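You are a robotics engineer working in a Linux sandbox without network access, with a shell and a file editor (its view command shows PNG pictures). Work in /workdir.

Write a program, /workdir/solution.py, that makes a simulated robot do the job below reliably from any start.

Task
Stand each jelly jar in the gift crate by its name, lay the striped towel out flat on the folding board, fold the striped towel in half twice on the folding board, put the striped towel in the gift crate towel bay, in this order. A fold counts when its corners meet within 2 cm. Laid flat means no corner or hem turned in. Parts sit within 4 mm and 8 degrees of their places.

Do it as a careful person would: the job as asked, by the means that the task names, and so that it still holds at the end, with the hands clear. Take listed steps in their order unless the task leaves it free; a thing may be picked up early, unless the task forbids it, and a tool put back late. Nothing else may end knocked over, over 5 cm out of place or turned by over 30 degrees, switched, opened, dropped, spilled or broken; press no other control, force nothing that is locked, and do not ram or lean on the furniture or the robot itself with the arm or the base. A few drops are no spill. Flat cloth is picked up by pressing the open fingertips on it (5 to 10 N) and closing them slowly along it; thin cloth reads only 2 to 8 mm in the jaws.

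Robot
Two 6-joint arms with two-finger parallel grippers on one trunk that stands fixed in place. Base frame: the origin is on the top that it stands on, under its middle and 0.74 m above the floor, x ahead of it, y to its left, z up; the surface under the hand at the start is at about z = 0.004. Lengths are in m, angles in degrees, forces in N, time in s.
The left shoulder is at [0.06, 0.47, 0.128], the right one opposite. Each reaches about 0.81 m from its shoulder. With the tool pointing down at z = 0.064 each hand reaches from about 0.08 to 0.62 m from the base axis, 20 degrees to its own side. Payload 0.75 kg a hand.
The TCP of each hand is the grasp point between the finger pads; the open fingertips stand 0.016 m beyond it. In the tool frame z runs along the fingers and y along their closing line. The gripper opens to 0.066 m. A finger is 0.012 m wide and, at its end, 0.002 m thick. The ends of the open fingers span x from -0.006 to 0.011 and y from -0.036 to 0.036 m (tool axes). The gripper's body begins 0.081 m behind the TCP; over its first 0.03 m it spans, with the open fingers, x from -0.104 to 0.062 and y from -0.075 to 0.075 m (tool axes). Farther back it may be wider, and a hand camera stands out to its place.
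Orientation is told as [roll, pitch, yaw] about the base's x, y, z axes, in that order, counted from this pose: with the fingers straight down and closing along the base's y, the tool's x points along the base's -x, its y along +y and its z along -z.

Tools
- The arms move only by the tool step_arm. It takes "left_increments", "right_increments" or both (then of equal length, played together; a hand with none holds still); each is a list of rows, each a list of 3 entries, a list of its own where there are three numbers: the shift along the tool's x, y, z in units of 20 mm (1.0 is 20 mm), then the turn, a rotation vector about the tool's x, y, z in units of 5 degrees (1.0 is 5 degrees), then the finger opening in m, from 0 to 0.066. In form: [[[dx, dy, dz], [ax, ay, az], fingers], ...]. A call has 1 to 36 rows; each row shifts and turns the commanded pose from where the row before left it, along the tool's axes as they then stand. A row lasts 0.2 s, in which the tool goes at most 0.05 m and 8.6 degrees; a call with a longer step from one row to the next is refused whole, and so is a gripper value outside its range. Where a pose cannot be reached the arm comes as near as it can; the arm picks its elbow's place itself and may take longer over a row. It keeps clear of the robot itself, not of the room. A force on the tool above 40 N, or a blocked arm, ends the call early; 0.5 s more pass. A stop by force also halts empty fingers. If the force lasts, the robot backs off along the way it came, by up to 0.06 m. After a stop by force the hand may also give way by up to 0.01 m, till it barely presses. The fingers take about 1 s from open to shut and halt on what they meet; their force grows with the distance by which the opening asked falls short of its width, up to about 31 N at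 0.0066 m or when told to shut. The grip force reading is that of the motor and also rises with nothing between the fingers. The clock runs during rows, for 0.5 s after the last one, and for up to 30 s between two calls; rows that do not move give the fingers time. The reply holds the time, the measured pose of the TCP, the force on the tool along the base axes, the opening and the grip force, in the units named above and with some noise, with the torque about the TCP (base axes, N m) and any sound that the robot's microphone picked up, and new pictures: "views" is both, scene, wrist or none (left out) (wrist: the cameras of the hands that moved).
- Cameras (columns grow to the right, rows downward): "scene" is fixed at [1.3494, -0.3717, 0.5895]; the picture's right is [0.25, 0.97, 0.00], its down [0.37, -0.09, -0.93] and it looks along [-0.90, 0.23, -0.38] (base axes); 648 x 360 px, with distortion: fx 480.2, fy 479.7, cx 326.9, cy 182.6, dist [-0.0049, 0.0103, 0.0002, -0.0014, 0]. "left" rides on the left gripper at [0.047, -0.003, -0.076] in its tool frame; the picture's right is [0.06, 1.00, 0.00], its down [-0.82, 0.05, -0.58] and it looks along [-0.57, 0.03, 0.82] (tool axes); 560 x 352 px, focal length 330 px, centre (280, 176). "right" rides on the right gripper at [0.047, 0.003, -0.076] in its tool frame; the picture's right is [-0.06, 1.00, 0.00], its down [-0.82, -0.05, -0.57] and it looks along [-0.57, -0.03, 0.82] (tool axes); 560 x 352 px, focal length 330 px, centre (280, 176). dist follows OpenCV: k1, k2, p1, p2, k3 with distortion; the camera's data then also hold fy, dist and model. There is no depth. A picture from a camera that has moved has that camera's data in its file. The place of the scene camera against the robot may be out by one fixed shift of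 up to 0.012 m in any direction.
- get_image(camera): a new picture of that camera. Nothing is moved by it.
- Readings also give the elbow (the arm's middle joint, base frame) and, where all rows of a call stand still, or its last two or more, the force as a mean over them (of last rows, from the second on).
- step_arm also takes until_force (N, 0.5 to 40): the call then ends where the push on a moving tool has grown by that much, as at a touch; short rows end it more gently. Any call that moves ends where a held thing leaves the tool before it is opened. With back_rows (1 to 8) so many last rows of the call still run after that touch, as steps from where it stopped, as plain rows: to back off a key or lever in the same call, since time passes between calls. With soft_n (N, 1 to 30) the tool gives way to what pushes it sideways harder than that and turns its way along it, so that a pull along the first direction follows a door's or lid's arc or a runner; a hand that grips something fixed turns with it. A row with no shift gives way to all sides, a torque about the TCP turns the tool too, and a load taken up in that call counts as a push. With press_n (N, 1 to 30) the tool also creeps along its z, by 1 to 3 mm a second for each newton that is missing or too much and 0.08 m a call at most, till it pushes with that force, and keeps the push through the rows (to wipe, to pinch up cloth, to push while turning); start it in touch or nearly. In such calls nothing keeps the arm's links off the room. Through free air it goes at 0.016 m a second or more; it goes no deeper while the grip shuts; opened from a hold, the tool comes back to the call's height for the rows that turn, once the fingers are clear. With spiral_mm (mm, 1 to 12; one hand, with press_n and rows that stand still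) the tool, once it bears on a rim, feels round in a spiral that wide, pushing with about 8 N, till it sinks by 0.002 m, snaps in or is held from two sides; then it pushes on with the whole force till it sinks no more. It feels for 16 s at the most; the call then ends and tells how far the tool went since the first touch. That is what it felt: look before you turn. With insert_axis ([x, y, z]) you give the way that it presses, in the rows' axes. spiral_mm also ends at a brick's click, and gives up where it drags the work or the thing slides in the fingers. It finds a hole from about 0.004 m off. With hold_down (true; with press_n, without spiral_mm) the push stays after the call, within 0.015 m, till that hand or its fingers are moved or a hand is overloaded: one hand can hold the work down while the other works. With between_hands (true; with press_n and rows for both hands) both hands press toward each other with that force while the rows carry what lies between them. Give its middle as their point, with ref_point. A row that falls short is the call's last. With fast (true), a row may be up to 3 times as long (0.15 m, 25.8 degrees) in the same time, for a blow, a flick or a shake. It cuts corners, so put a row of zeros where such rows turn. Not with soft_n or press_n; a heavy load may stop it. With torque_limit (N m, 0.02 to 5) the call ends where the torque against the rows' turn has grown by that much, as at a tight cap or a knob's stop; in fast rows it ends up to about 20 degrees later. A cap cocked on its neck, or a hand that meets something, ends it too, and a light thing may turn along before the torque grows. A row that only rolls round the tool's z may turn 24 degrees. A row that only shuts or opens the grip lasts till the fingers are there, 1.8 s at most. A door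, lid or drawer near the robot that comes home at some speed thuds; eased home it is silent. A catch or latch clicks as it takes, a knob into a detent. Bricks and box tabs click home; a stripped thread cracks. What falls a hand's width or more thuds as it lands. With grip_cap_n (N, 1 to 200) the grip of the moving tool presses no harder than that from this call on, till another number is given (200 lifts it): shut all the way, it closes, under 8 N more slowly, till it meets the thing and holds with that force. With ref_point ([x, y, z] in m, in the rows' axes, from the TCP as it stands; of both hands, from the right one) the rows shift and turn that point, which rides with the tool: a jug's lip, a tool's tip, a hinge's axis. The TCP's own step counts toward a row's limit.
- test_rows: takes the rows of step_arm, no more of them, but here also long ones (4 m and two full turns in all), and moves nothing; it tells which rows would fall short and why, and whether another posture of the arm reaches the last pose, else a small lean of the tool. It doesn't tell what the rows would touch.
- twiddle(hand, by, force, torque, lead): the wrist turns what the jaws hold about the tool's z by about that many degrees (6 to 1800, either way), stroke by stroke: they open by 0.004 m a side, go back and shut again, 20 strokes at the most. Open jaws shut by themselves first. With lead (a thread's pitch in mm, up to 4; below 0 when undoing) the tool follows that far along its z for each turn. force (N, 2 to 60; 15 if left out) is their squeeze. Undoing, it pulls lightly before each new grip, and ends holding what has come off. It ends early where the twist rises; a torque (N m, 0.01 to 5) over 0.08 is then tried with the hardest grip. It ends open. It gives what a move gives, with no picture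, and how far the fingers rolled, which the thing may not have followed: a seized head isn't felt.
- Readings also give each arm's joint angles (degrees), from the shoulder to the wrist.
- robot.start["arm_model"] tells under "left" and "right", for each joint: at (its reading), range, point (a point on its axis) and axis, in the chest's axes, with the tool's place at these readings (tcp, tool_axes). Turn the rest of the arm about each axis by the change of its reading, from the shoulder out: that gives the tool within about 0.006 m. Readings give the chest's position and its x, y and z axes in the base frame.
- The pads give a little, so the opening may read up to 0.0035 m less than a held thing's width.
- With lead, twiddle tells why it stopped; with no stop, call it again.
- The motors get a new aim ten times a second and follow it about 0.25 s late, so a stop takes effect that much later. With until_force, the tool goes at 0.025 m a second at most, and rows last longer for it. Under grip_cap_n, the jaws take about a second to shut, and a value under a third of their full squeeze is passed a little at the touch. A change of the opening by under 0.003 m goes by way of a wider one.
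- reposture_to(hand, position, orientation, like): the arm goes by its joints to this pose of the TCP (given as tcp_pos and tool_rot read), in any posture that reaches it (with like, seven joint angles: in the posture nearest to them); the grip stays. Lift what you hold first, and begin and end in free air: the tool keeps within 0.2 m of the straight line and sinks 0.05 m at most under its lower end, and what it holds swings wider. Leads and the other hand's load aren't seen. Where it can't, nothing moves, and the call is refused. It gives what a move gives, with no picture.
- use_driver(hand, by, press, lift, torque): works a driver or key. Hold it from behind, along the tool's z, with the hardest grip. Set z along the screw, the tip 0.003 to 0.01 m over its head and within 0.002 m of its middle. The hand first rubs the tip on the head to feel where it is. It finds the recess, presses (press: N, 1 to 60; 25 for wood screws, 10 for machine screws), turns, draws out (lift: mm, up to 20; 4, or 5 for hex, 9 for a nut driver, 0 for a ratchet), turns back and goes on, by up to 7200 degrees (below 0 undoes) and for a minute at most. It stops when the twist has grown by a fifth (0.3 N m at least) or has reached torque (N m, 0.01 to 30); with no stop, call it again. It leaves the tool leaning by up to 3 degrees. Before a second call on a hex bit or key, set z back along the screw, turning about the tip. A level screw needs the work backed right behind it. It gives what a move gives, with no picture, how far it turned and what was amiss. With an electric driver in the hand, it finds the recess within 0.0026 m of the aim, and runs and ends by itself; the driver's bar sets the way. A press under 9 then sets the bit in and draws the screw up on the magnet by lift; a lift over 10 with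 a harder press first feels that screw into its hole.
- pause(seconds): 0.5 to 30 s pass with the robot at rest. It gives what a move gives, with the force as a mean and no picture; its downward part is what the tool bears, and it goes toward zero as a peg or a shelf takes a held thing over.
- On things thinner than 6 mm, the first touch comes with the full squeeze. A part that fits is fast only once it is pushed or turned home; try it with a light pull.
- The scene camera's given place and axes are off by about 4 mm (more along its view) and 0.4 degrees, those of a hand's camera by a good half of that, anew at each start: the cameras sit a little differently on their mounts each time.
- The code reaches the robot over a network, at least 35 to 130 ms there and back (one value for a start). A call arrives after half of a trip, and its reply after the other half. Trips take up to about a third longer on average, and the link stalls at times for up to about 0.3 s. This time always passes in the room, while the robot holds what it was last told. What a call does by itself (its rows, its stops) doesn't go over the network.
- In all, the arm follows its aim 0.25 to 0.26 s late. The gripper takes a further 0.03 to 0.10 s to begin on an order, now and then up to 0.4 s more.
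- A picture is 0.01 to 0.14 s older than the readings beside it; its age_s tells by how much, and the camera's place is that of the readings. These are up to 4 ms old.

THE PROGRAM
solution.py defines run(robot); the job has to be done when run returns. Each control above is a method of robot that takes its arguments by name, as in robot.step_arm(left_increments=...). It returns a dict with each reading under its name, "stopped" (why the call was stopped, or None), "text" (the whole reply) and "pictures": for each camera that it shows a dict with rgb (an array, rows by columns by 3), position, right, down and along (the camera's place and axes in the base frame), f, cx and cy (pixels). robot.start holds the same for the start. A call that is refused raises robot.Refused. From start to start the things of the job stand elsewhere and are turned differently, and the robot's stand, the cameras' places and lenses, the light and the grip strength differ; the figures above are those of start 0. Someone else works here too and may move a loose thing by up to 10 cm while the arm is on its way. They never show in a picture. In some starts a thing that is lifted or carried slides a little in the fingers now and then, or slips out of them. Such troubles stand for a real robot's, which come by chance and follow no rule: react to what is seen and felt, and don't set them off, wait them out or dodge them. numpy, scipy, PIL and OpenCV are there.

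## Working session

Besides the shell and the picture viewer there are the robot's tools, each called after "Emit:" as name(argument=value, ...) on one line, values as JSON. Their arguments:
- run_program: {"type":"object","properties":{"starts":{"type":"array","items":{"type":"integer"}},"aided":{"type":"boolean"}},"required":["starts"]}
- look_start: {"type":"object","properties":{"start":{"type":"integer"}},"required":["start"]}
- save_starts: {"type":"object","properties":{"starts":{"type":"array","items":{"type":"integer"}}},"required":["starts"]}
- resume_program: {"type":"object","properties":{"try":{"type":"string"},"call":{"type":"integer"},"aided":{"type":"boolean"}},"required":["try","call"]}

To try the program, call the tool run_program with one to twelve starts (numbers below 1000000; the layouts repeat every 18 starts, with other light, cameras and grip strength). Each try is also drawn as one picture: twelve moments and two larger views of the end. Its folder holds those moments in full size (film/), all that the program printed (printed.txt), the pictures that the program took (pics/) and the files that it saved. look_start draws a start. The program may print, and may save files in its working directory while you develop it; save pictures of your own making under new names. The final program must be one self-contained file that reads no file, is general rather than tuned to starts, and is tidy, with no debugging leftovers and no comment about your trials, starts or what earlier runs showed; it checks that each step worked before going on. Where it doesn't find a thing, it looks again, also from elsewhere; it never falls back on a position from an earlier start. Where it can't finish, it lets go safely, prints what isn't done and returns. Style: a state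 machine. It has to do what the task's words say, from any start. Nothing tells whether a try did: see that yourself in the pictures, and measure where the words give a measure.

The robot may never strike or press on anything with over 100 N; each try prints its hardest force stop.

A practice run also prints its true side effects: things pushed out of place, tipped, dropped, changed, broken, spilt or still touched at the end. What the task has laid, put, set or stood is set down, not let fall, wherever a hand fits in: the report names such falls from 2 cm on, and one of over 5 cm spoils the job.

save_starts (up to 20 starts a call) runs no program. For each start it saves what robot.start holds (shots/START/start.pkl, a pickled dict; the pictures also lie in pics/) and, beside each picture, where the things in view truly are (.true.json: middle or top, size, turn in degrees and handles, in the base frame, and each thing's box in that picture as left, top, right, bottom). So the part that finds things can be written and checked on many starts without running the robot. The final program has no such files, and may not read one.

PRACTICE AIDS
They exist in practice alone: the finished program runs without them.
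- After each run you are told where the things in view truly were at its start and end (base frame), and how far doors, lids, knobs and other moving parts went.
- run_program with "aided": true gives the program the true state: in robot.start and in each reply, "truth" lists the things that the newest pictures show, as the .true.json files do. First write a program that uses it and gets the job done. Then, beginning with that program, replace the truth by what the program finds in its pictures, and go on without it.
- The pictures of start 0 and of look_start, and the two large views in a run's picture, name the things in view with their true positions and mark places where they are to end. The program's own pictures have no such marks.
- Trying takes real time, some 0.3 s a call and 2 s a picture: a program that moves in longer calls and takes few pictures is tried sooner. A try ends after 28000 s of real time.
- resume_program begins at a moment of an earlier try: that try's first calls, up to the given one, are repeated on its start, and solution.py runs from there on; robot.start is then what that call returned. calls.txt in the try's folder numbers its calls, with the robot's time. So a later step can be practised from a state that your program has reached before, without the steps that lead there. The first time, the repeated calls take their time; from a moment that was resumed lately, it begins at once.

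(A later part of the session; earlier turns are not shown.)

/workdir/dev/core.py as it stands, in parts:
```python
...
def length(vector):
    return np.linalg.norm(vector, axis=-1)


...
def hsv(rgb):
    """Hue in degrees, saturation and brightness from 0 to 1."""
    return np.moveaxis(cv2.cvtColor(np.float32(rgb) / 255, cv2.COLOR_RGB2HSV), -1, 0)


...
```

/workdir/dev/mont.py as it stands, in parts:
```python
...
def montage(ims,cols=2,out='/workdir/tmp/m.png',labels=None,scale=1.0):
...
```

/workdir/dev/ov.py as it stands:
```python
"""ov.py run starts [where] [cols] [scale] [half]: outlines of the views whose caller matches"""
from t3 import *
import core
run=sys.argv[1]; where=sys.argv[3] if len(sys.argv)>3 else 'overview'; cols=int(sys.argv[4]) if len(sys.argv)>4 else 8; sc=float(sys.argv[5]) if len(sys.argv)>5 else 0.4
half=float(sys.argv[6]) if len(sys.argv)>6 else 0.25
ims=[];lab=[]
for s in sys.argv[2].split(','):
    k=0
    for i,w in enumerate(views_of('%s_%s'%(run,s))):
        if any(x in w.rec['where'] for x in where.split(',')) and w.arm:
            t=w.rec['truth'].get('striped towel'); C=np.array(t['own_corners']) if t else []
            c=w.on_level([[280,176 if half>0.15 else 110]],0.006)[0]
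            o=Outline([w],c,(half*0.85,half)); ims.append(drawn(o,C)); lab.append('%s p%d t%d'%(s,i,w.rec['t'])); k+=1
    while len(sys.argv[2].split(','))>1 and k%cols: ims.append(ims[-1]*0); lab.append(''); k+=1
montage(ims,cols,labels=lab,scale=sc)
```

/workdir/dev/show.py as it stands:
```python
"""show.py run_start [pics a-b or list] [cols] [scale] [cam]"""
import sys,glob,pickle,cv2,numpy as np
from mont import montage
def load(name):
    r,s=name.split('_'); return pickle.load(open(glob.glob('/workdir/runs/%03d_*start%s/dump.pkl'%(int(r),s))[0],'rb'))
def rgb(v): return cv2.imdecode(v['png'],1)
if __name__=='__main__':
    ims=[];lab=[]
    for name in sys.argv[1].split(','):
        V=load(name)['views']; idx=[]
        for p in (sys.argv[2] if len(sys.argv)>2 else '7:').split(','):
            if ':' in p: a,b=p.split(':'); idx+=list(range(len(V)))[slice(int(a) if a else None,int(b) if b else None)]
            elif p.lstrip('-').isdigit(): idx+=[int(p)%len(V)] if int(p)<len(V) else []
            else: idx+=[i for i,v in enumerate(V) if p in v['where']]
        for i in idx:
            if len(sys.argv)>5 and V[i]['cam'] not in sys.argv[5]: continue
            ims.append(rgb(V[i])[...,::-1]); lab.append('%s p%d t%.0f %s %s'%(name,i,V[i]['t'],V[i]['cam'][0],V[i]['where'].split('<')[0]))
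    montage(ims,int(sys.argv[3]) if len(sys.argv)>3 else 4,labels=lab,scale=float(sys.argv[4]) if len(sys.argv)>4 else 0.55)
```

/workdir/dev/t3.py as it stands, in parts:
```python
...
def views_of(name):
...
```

Emit:
run_program(starts=[0,1,2,3,4,5,6,7], aided=true)

```text
start 0: the program ran to its end; ended at 363 s after 175 calls; force stops 0; side effects: none; picture: runs/011_start0/film.png
truly, at the start (base frame, m): cherry jelly jar middle [0.158, 0.366, 0.032], turned 126.0 degrees; peach jelly jar middle [0.076, 0.221, 0.032], turned 45.0 degrees; grape jelly jar middle [0.002, 0.319, 0.032], turned 115.0 degrees; mint jelly jar middle [0.161, 0.205, 0.032], turned 68.0 degrees; striped towel middle [0.313, -0.366, 0.02], its own corners [[0.209, -0.391, 0.017], [0.257, -0.363, 0.001], [0.318, -0.275, 0.009], [0.277, -0.421, 0.001]], 23% lying open; folding board top [0.31, -0.095, 0.004], turned 90.0 degrees; gift crate towel bay top [0.345, 0.242, 0.006], turned 90.0 degrees; gift crate middle [0.345, 0.29, 0.021], turned 90.0 degrees
truly, at the end (base frame, m): cherry jelly jar middle [0.158, 0.366, 0.032], turned 126.0 degrees; peach jelly jar middle [0.076, 0.221, 0.032], turned 45.0 degrees; grape jelly jar middle [0.002, 0.319, 0.032], turned 115.0 degrees; mint jelly jar middle [0.161, 0.205, 0.032], turned 68.0 degrees; striped towel middle [0.377, -0.129, 0.012], its own corners [[0.453, 0.066, 0.015], [0.494, -0.12, 0.001], [0.238, -0.29, 0.01], [0.445, -0.204, 0.005]], 48% lying open; folding board top [0.31, -0.095, 0.004], turned 90.0 degrees; gift crate towel bay top [0.345, 0.242, 0.006], turned 90.0 degrees; gift crate middle [0.345, 0.29, 0.021], turned 90.0 degrees

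start 1: the program ran to its end; ended at 372 s after 185 calls; force stops 0; side effects: none; picture: runs/011_start1/film.png
truly, at the start (base frame, m): cherry jelly jar middle [0.156, 0.361, 0.032], turned -122.0 degrees; peach jelly jar middle [0.065, 0.113, 0.032], turned 1.0 degrees; grape jelly jar middle [0.068, 0.33, 0.032], turned -34.0 degrees; mint jelly jar middle [0.078, 0.176, 0.032], turned 83.0 degrees; striped towel middle [0.429, -0.373, 0.018], its own corners [[0.314, -0.39, 0.015], [0.369, -0.368, 0.001], [0.492, -0.298, 0.001], [0.475, -0.414, 0.045]], 26% lying open; folding board top [0.31, -0.095, 0.004], turned 90.0 degrees; gift crate towel bay top [0.345, 0.242, 0.006], turned 90.0 degrees; gift crate middle [0.345, 0.29, 0.021], turned 90.0 degrees
truly, at the end (base frame, m): cherry jelly jar middle [0.156, 0.361, 0.032], turned -122.0 degrees; peach jelly jar middle [0.065, 0.113, 0.032], turned 1.0 degrees; grape jelly jar middle [0.068, 0.33, 0.032], turned -34.0 degrees; mint jelly jar middle [0.078, 0.176, 0.032], turned 83.0 degrees; striped towel middle [0.277, -0.107, 0.011], its own corners [[0.302, -0.22, 0.005], [0.294, -0.282, 0.005], [0.296, -0.062, 0.005], [0.301, 0.098, 0.016]], 52% lying open; folding board top [0.31, -0.095, 0.004], turned 90.0 degrees; gift crate towel bay top [0.345, 0.242, 0.006], turned 90.0 degrees; gift crate middle [0.345, 0.29, 0.021], turned 90.0 degrees

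start 2: the program ran to its end; ended at 400 s after 207 calls; force stops 2, the hardest at 60 N; side effects: none; picture: runs/011_start2/film.png
truly, at the start (base frame, m): cherry jelly jar middle [0.16, 0.224, 0.032], turned 153.0 degrees; peach jelly jar middle [0.153, 0.114, 0.032], turned -76.0 degrees; grape jelly jar middle [0.217, 0.399, 0.032], turned -114.0 degrees; mint jelly jar middle [0.085, 0.084, 0.032], turned 101.0 degrees; striped towel middle [0.349, -0.545, 0.017], its own corners [[0.235, -0.59, 0.01], [0.293, -0.526, 0.001], [0.381, -0.439, 0.001], [0.393, -0.586, 0.041]], 30% lying open; folding board top [0.31, -0.195, 0.004], turned 90.0 degrees; gift crate towel bay top [0.345, 0.142, 0.006], turned 90.0 degrees; gift crate middle [0.345, 0.19, 0.021], turned 90.0 degrees
truly, at the end (base frame, m): cherry jelly jar middle [0.16, 0.224, 0.032], turned 153.0 degrees; peach jelly jar middle [0.153, 0.114, 0.032], turned -76.0 degrees; grape jelly jar middle [0.217, 0.399, 0.032], turned -114.0 degrees; mint jelly jar middle [0.085, 0.084, 0.032], turned 101.0 degrees; striped towel middle [0.263, -0.211, 0.016], its own corners [[0.25, 0.004, 0.015], [0.254, -0.163, 0.011], [0.222, -0.407, 0.025], [0.325, -0.26, 0.005]], 33% lying open; folding board top [0.31, -0.195, 0.004], turned 90.0 degrees; gift crate towel bay top [0.345, 0.142, 0.006], turned 90.0 degrees; gift crate middle [0.345, 0.19, 0.021], turned 90.0 degrees

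start 3: the program ran to its end; ended at 418 s after 202 calls; force stops 0; side effects: none; picture: runs/011_start3/film.png
truly, at the start (base frame, m): cherry jelly jar middle [0.149, 0.227, 0.032], turned 176.0 degrees; peach jelly jar middle [0.031, 0.119, 0.032], turned 179.0 degrees; grape jelly jar middle [0.039, 0.273, 0.032], turned 152.0 degrees; mint jelly jar middle [0.108, 0.044, 0.032], turned -102.0 degrees; striped towel middle [0.331, -0.417, 0.018], its own corners [[0.224, -0.436, 0.021], [0.273, -0.385, 0.001], [0.388, -0.351, 0.001], [0.367, -0.468, 0.042]], 26% lying open; folding board top [0.31, -0.145, 0.004], turned 90.0 degrees; gift crate towel bay top [0.345, 0.192, 0.006], turned 90.0 degrees; gift crate middle [0.345, 0.24, 0.021], turned 90.0 degrees
truly, at the end (base frame, m): cherry jelly jar middle [0.149, 0.227, 0.032], turned 176.0 degrees; peach jelly jar middle [0.031, 0.119, 0.032], turned 179.0 degrees; grape jelly jar middle [0.039, 0.273, 0.032], turned 152.0 degrees; mint jelly jar middle [0.108, 0.044, 0.032], turned -102.0 degrees; striped towel middle [0.256, -0.116, 0.017], its own corners [[0.254, -0.284, 0.007], [0.236, -0.089, 0.005], [0.275, -0.117, 0.007], [0.257, 0.038, 0.016]], 31% lying open; folding board top [0.31, -0.145, 0.004], turned 90.0 degrees; gift crate towel bay top [0.345, 0.192, 0.006], turned 90.0 degrees; gift crate middle [0.345, 0.24, 0.021], turned 90.0 degrees

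start 4: the program ran to its end; ended at 451 s after 229 calls; force stops 0; side effects: none; picture: runs/011_start4/film.png
truly, at the start (base frame, m): cherry jelly jar middle [0.167, 0.317, 0.032], turned 14.0 degrees; peach jelly jar middle [0.077, 0.075, 0.032], turned 22.0 degrees; grape jelly jar middle [0.284, 0.449, 0.032], turned -174.0 degrees; mint jelly jar middle [0.152, 0.177, 0.032], turned -70.0 degrees; striped towel middle [0.357, -0.492, 0.019], its own corners [[0.241, -0.507, 0.004], [0.3, -0.461, 0.001], [0.442, -0.417, 0.001], [0.325, -0.533, 0.007]], 24% lying open; folding board top [0.31, -0.145, 0.004], turned 90.0 degrees; gift crate towel bay top [0.345, 0.192, 0.006], turned 90.0 degrees; gift crate middle [0.345, 0.24, 0.021], turned 90.0 degrees
truly, at the end (base frame, m): cherry jelly jar middle [0.167, 0.317, 0.032], turned 14.0 degrees; peach jelly jar middle [0.077, 0.075, 0.032], turned 22.0 degrees; grape jelly jar middle [0.284, 0.449, 0.032], turned -174.0 degrees; striped towel middle [0.358, -0.175, 0.013], its own corners [[0.314, -0.311, 0.005], [0.445, -0.281, 0.005], [0.457, -0.002, 0.007], [0.43, -0.156, 0.034]], 48% lying open; gift crate towel bay top [0.345, 0.192, 0.006], turned 90.0 degrees; gift crate middle [0.345, 0.24, 0.021], turned 90.0 degrees

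start 5: the program ran to its end; ended at 402 s after 202 calls; force stops 0; side effects: none; picture: runs/011_start5/film.png
truly, at the start (base frame, m): cherry jelly jar middle [0.167, 0.081, 0.032], turned -29.0 degrees; peach jelly jar middle [0.063, -0.129, 0.032], turned -46.0 degrees; grape jelly jar middle [0.127, 0.276, 0.032], turned 72.0 degrees; mint jelly jar middle [0.085, 0.074, 0.032], turned 36.0 degrees; striped towel middle [0.307, -0.465, 0.023], its own corners [[0.215, -0.511, 0.003], [0.257, -0.456, 0.003], [0.384, -0.395, 0.007], [0.27, -0.48, 0.046]], 21% lying open; folding board top [0.31, -0.195, 0.004], turned 90.0 degrees; gift crate towel bay top [0.345, 0.142, 0.006], turned 90.0 degrees; gift crate middle [0.345, 0.19, 0.021], turned 90.0 degrees
truly, at the end (base frame, m): peach jelly jar middle [0.063, -0.129, 0.032], turned -46.0 degrees; grape jelly jar middle [0.127, 0.276, 0.032], turned 72.0 degrees; mint jelly jar middle [0.085, 0.074, 0.032], turned 36.0 degrees; striped towel middle [0.378, -0.214, 0.009], its own corners [[0.235, -0.378, 0.015], [0.444, -0.335, 0.005], [0.481, -0.039, 0.006], [0.504, -0.204, 0.01]], 56% lying open; gift crate towel bay top [0.345, 0.142, 0.006], turned 90.0 degrees; gift crate middle [0.345, 0.19, 0.021], turned 90.0 degrees

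start 6: the program ran to its end; ended at 400 s after 208 calls; force stops 0; side effects: none; picture: runs/011_start6/film.png
truly, at the start (base frame, m): cherry jelly jar middle [0.002, 0.207, 0.032], turned 1.0 degrees; peach jelly jar middle [0.006, -0.094, 0.032], turned -90.0 degrees; grape jelly jar middle [0.071, 0.326, 0.032], turned -125.0 degrees; mint jelly jar middle [-0.002, 0.106, 0.032], turned 110.0 degrees; striped towel middle [0.358, -0.448, 0.02], its own corners [[0.266, -0.511, 0.003], [0.271, -0.437, 0.011], [0.416, -0.343, 0.005], [0.338, -0.448, 0.035]], 22% lying open; folding board top [0.26, -0.195, 0.004], turned 90.0 degrees; gift crate towel bay top [0.295, 0.142, 0.006], turned 90.0 degrees; gift crate middle [0.295, 0.19, 0.021], turned 90.0 degrees
truly, at the end (base frame, m): cherry jelly jar middle [0.002, 0.207, 0.032], turned 1.0 degrees; peach jelly jar middle [0.006, -0.094, 0.032], turned -90.0 degrees; grape jelly jar middle [0.071, 0.326, 0.032], turned -125.0 degrees; mint jelly jar middle [-0.002, 0.106, 0.032], turned 110.0 degrees; striped towel middle [0.224, -0.209, 0.012], its own corners [[0.217, 0.014, 0.011], [0.236, -0.172, 0.005], [0.186, -0.414, 0.018], [0.288, -0.244, 0.009]], 44% lying open; folding board top [0.26, -0.195, 0.004], turned 90.0 degrees; gift crate towel bay top [0.295, 0.142, 0.006], turned 90.0 degrees; gift crate middle [0.295, 0.19, 0.021], turned 90.0 degrees

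start 7: the program ran to its end; ended at 277 s after 144 calls; force stops 0; side effects: none; picture: runs/011_start7/film.png
truly, at the start (base frame, m): cherry jelly jar middle [0.06, 0.251, 0.032], turned 95.0 degrees; peach jelly jar middle [0.053, 0.175, 0.032], turned -159.0 degrees; grape jelly jar middle [0.224, 0.447, 0.032], turned 153.0 degrees; mint jelly jar middle [0.103, 0.047, 0.032], turned 24.0 degrees; striped towel middle [0.4, -0.412, 0.02], its own corners [[0.287, -0.41, 0.011], [0.337, -0.403, 0.001], [0.423, -0.338, 0.009], [0.361, -0.43, 0.012]], 22% lying open; folding board top [0.31, -0.145, 0.004], turned 90.0 degrees; gift crate towel bay top [0.345, 0.192, 0.006], turned 90.0 degrees; gift crate middle [0.345, 0.24, 0.021], turned 90.0 degrees
truly, at the end (base frame, m): cherry jelly jar middle [0.06, 0.251, 0.032], turned 95.0 degrees; peach jelly jar middle [0.053, 0.175, 0.032], turned -159.0 degrees; grape jelly jar middle [0.224, 0.447, 0.032], turned 153.0 degrees; mint jelly jar middle [0.103, 0.047, 0.032], turned 24.0 degrees; striped towel middle [0.389, -0.173, 0.011], its own corners [[0.475, 0.01, 0.008], [0.403, -0.158, 0.005], [0.241, -0.334, 0.012], [0.476, -0.283, 0.005]], 44% lying open; gift crate towel bay top [0.345, 0.192, 0.006], turned 90.0 degrees; gift crate middle [0.345, 0.24, 0.021], turned 90.0 degrees
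```

```bash
cd /workdir/dev; python3 ov.py 11 0,1,2,3,4,5,6,7 'overview<run' 8 0.36
```

```text
(no output)
```

View /workdir/tmp/m.png

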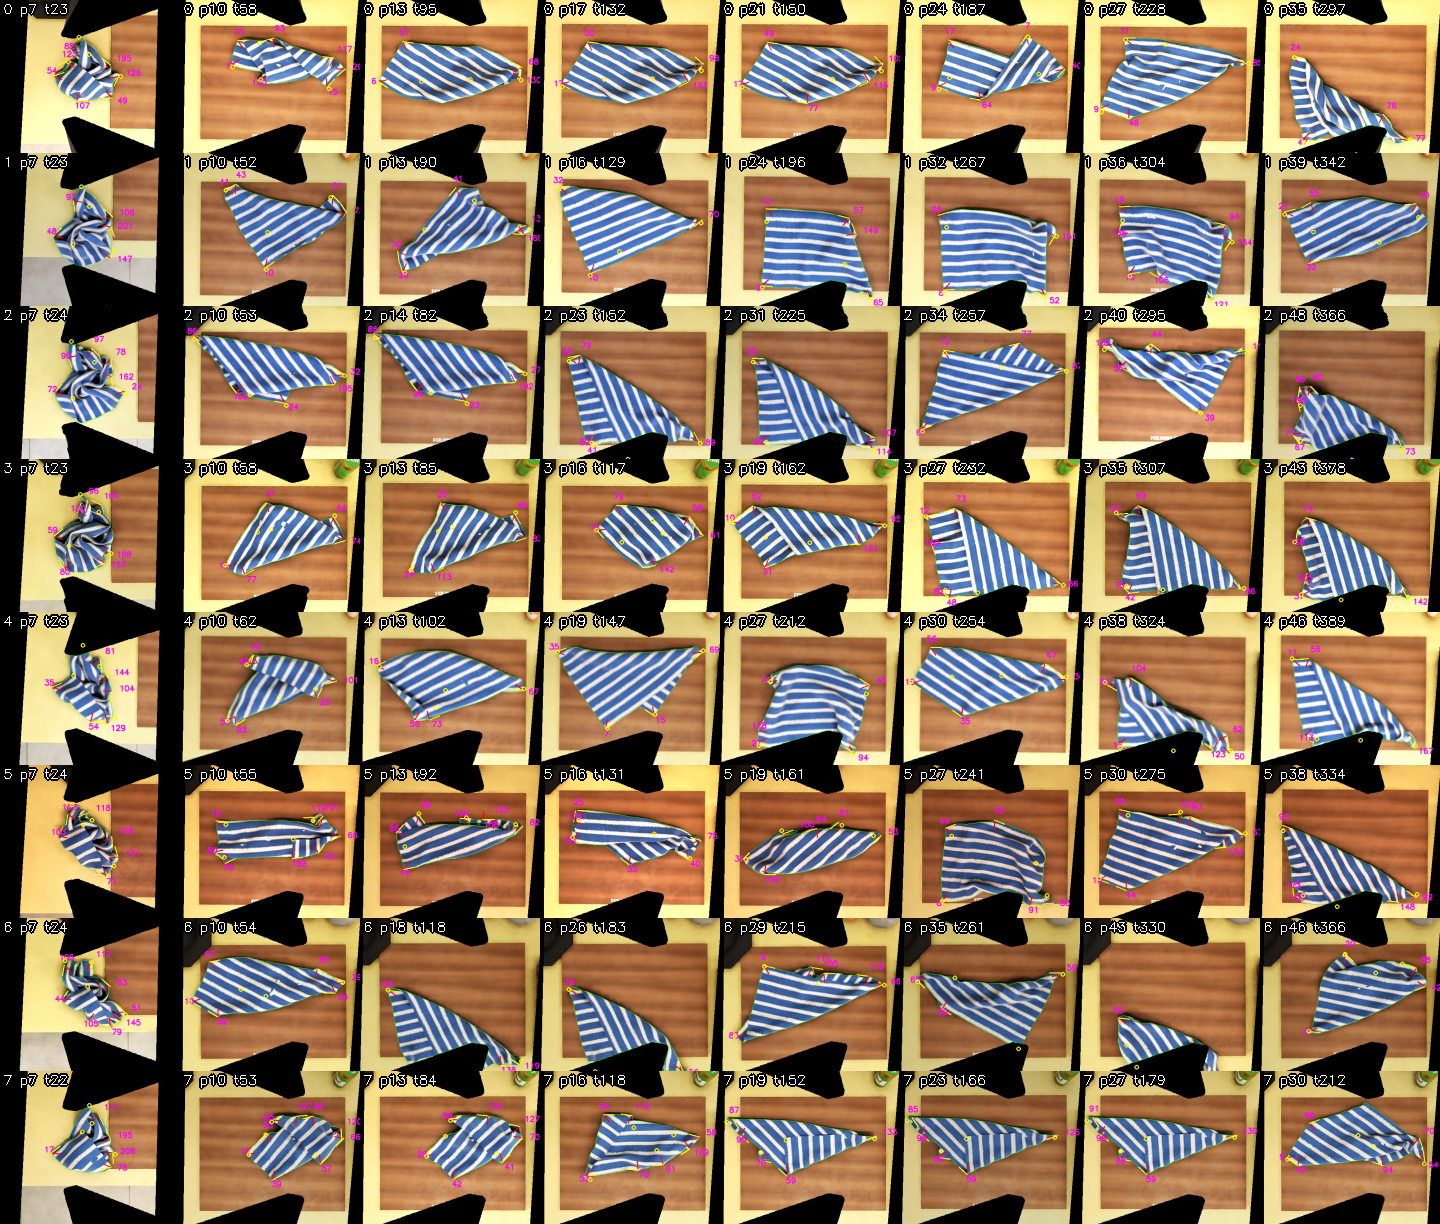

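```bash
cd /workdir/dev; python3 show.py 11_2,11_3,11_1,11_4 'lay<' 4 0.62; grep -h "real time" ../runs/011*/dbg.txt | tr '\n' ' '
```

```text
real time 900 real time 950 real time 1022 real time 1119 real time 1176 real time 1085 real time 995 real time 703 
```

View /workdir/tmp/m.png

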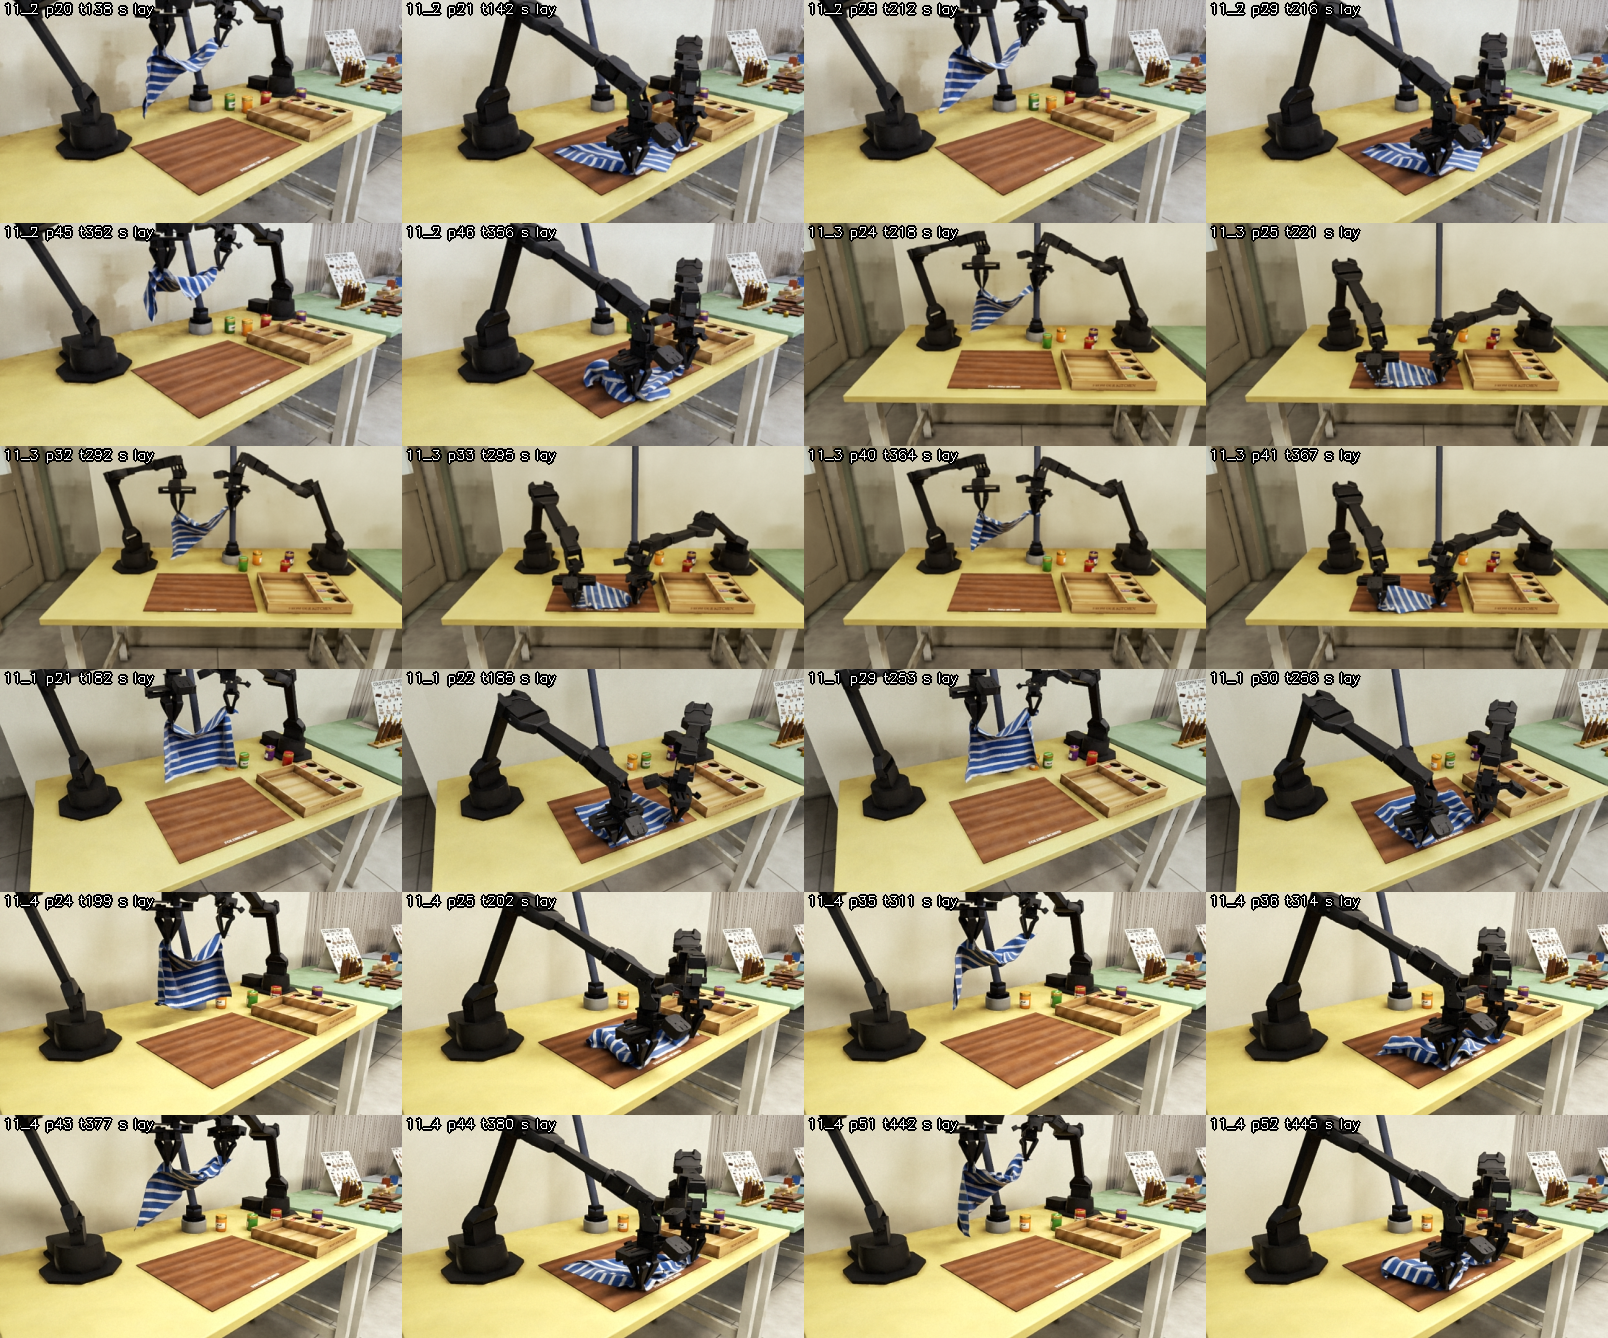

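```bash
cd /workdir/dev; cat > t5.py <<'E'
from t3 import *
import itertools
M={p:[] for p in itertools.combinations(range(4),2)}; ims=[]
for r,ss in((11,range(8)),(9,[0,1,2,3,5,10])):
    for s in ss:
        V=views_of('%d_%d'%(r,s))
        for w in V:
            t=w.rec['truth'].get('striped towel')
            if t:
                C=np.array(t['own_corners'])
                for a,b in M: M[a,b].append(length(C[a]-C[b]))
        if r==11:
            w=[w for w in V if w.rec['where'].startswith('lay')][0]
            h,sat,v=hsv(w.rgb); blue=(h>195)&(h<250)
            im=w.rgb[...,::-1].copy(); im[blue&(sat>0.2)]=(0,255,255); im[blue&(sat>0.42)]=(0,128,255); im[blue&(sat>0.52)&(v>0.12)]=(0,0,255); ims.append(im)
for p,v in M.items(): print(p,np.round(np.sort(v)[-8:],3))
montage(ims,3,scale=0.8)
E
python3 t5.py
```

```text
(0, 1) [0.248 0.254 0.254 0.254 0.254 0.254 0.254 0.254]
(0, 2) [0.442 0.442 0.442 0.442 0.444 0.444 0.444 0.447]
(0, 3) [0.348 0.349 0.349 0.349 0.35  0.352 0.352 0.352]
(1, 2) [0.353 0.353 0.353 0.354 0.354 0.354 0.354 0.355]
(1, 3) [0.406 0.406 0.407 0.407 0.407 0.407 0.407 0.407]
(2, 3) [0.25  0.25  0.253 0.253 0.254 0.254 0.254 0.254]
```

View /workdir/tmp/m.png

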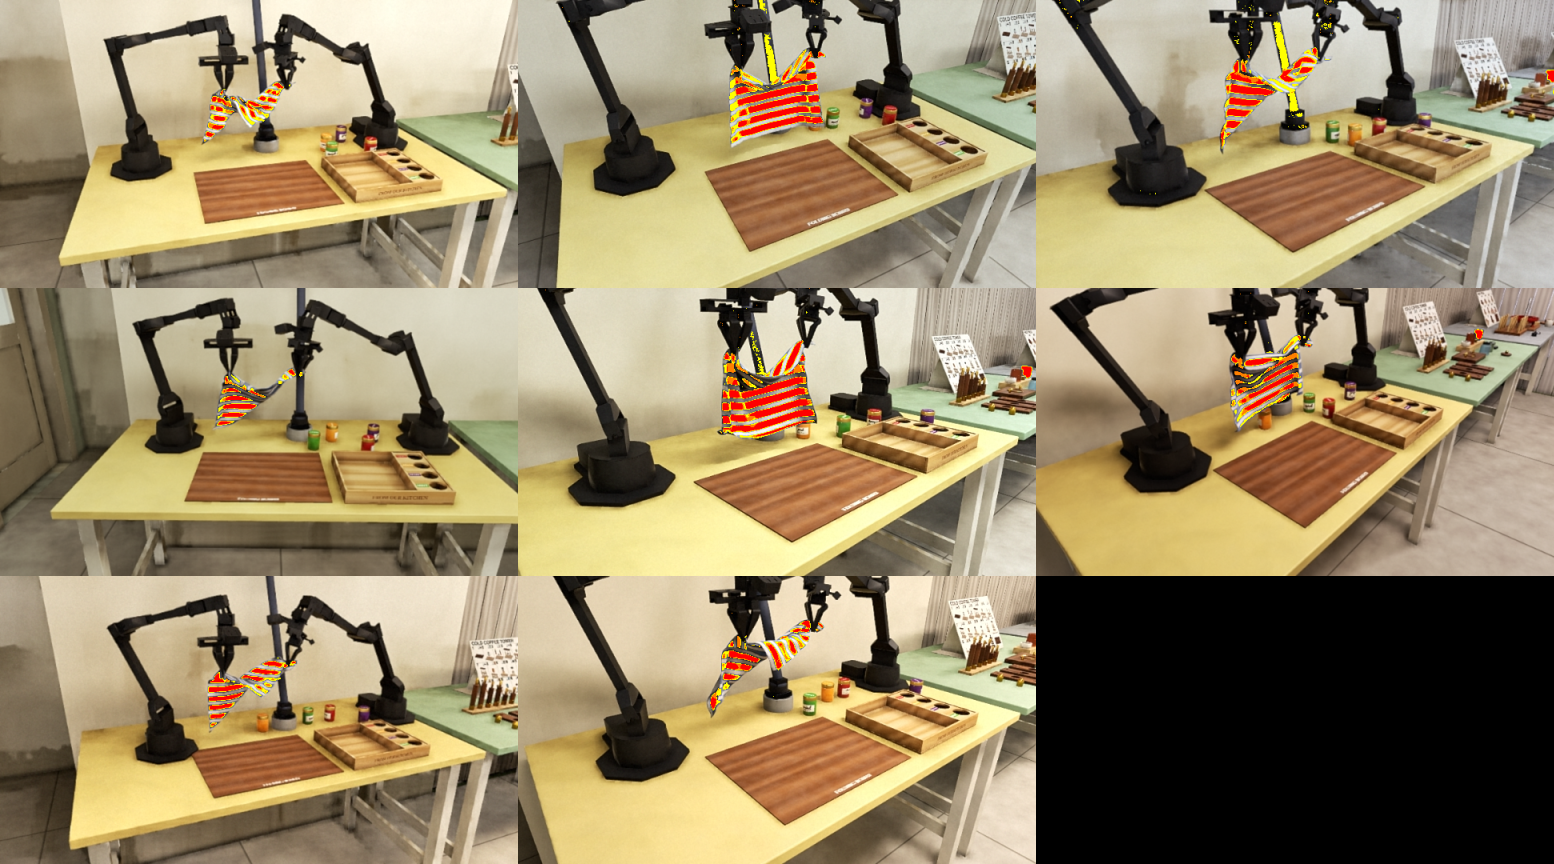

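```bash
cd /workdir; ls; ls dev dev/parts; wc -l dev/parts/*; cat dev/parts/00_head.py dev/parts/10_geometry.py
```

```text
dev
pics
runs
shots
solution.py
start0
tmp
dev:
__pycache__
build.py
cal0.py
cal1.py
cal2.py
cal3.py
col0.py
common.py
core.py
debug.py
e1.py
e2.py
e3.py
e4.py
e5.py
fake.py
fr0.py
kin0.py
lib0.py
mont.py
ov.py
parts
ps.py
show.py
t0.py
t1.py
t2.py
t3.py
t4.py
t5.py

dev/parts:
00_head.py
10_geometry.py
20_arm.py
30_board.py
40_outline.py
50_cloth.py
60_spread.py
   23 dev/parts/00_head.py
  152 dev/parts/10_geometry.py
  242 dev/parts/20_arm.py
   94 dev/parts/30_board.py
   97 dev/parts/40_outline.py
  126 dev/parts/50_cloth.py
  137 dev/parts/60_spread.py
  871 total
"""Pack the gift crate: stand the jars by their names, spread the towel, fold it twice, put it in the bay.

Lengths are in m and angles in degrees, in the base frame. A hand's pose is the true place of the
middle of its fingertips with the tool's axes; the readings are corrected by joint offsets that are
measured on the folding board at the start.
"""
from collections import namedtuple

import cv2
import numpy as np
from scipy import ndimage
from scipy.optimize import least_squares
from scipy.spatial.transform import Rotation

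OPEN, SHUT = 0.066, 0.0
FINGERTIP = 0.016                       # beyond the TCP
BOARD_HALF = np.array([0.158, 0.203])
BOARD_TOP = 0.004
UP = np.array([0.0, 0.0, 1.0])


class Trouble(Exception):
    """A step did not work; the message says what was seen or felt."""
# ---------------------------------------------------------------- geometry

FINGERS_DOWN = np.diag([-1.0, 1.0, -1.0])
Pose = namedtuple("Pose", "at axes")


def turn(axis, degrees):
    """Rotation matrix about base axis 0, 1 or 2."""
    c, s = np.cos(np.radians(degrees)), np.sin(np.radians(degrees))
    i, j = (axis + 1) % 3, (axis + 2) % 3
    matrix = np.eye(3)
    matrix[i, i], matrix[i, j], matrix[j, i], matrix[j, j] = c, -s, s, c
    return matrix


def spin(degrees):
    """Rotation matrix of a rotation vector."""
    return Rotation.from_rotvec(degrees, degrees=True).as_matrix()


def spin_between(first, second):
    """Rotation vector that takes the first axes to the second, told in the first."""
    return Rotation.from_matrix(first.T @ second).as_rotvec(degrees=True)


def tool_axes(yaw, lean=0.0, way=None):
    """Fingers down with the camera looking toward `yaw`, then leaned to point toward `way` (or `yaw`)."""
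    x, y = lean * toward(yaw if way is None else way)
    return spin([y, -x, 0]) @ turn(2, yaw) @ FINGERS_DOWN


def yaw_and_lean(axes):
    """The yaw of tool axes, and their lean as a vector over the table."""
    lean = unit(axes[:2, 2]) * np.degrees(np.arccos(np.clip(-axes[2, 2], -1, 1)))
    return heading(-(spin([-lean[1], lean[0], 0]) @ axes)[:, 0]), lean


def heading(vector):
    return np.degrees(np.arctan2(vector[1], vector[0]))


def toward(degrees):
    return np.array([np.cos(np.radians(degrees)), np.sin(np.radians(degrees))])


def wrap(degrees, period=360.0):
    return (degrees + period / 2) % period - period / 2


def length(vector):
    return np.linalg.norm(vector, axis=-1)


def unit(vector):
    return vector / np.maximum(length(vector), 1e-12)[..., None]


def at_height(points, z):
    points = np.asarray(points, float)[..., :2]
    return np.concatenate([points, np.full(points.shape[:-1] + (1,), z)], axis=-1)


class Frame(namedtuple("Frame", "centre yaw")):
    """Place and turn of a thing on the table."""

    def place(self, local):
        return self.centre + np.asarray(local, float) @ turn(2, self.yaw)[:2, :2].T

    def local(self, points):
        return (np.asarray(points, float)[..., :2] - self.centre) @ turn(2, self.yaw)[:2, :2]

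    def corners(self, half):
        return self.place(np.array([[-1, -1], [1, -1], [1, 1], [-1, 1]]) * half)


class Grid:
    """A raster over the table: rows run along x, columns along y."""

    def __init__(self, centre, half, cell):
        count = np.round(np.broadcast_to(half, 2) / cell).astype(int)
        self.origin, self.cell, self.shape = np.asarray(centre[:2]) - count * cell, cell, tuple(2 * count + 1)

    def points(self):
        return self.place(np.moveaxis(np.indices(self.shape), 0, -1))

    def place(self, index):
        return self.origin + np.asarray(index) * self.cell

    def index(self, points):
        return (np.asarray(points)[..., :2] - self.origin) / self.cell

    def read(self, raster, points):
        index = np.moveaxis(self.index(points), -1, 0)
        return ndimage.map_coordinates(raster.astype(np.float32), index, order=1)


class View:
    """A picture with the camera that took it. `axes` holds right, down and along as columns."""

    def __init__(self, picture):
        self.rgb = np.asarray(picture["rgb"], np.uint8)
        self.at = np.array(picture["position"], float)
        axes = np.array([picture["right"], picture["down"], picture["along"]], float).T
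        self.axes = Rotation.from_matrix(axes).as_matrix()
        self.focal = np.array([picture["f"], picture.get("fy", picture["f"])], float)
        self.middle = np.array([picture["cx"], picture["cy"]], float) - 0.5
        self.distortion = np.array(picture.get("dist", np.zeros(5)), float)

    def project(self, points):
        """Pixels (column, row) of points; far outside the picture for points behind the camera."""
        seen = (np.asarray(points) - self.at) @ self.axes
        depth = np.maximum(seen[..., 2], 1e-6)
        x, y = np.clip(seen[..., 0] / depth, -2, 2), np.clip(seen[..., 1] / depth, -2, 2)
        k1, k2, p1, p2, k3 = self.distortion
        r2 = np.minimum(x * x + y * y, 1.0)
        radial = 1 + r2 * (k1 + r2 * (k2 + r2 * k3))
        bent = np.stack([x * radial + 2 * p1 * x * y + p2 * (r2 + 2 * x * x),
                         y * radial + p1 * (r2 + 2 * y * y) + 2 * p2 * x * y], axis=-1)
        return np.where(seen[..., 2:] > 0.005, bent * self.focal + self.middle, -1e4)

    def sights(self, pixels):
        """Directions of pixels in the camera's own axes."""
        flat = (np.asarray(pixels, float) - self.middle) / self.focal
        if self.distortion.any() and flat.size:
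            flat = cv2.undistortPoints(flat.reshape(-1, 1, 2), np.eye(3), self.distortion).reshape(flat.shape)
        return at_height(flat, 1.0)

    def on_level(self, pixels, z):
        rays = self.sights(pixels) @ self.axes.T
        return (self.at + rays * (z - self.at[2]) / np.minimum(rays[..., 2:], -1e-6))[..., :2]

    def colours(self, pixels):
        """Colours at a two-dimensional array of pixels; black outside the picture."""
        return cv2.remap(self.rgb.astype(np.float32), pixels.astype(np.float32), None, cv2.INTER_LINEAR)

    def from_above(self, grid, z):
        return self.colours(self.project(at_height(grid.points(), z)))


def hsv(rgb):
    """Hue in degrees, saturation and brightness from 0 to 1."""
    return np.moveaxis(cv2.cvtColor(np.float32(rgb) / 255, cv2.COLOR_RGB2HSV), -1, 0)


def is_board(rgb):
    hue, saturation, brightness = hsv(rgb)
    return (hue > 10) & (hue < 32) & (saturation > 0.3) & (brightness > 0.2)


def is_table(rgb):
    hue, saturation, brightness = hsv(rgb)
    return (hue > 38) & (hue < 70) & (saturation > 0.14) & (brightness > 0.35)
```

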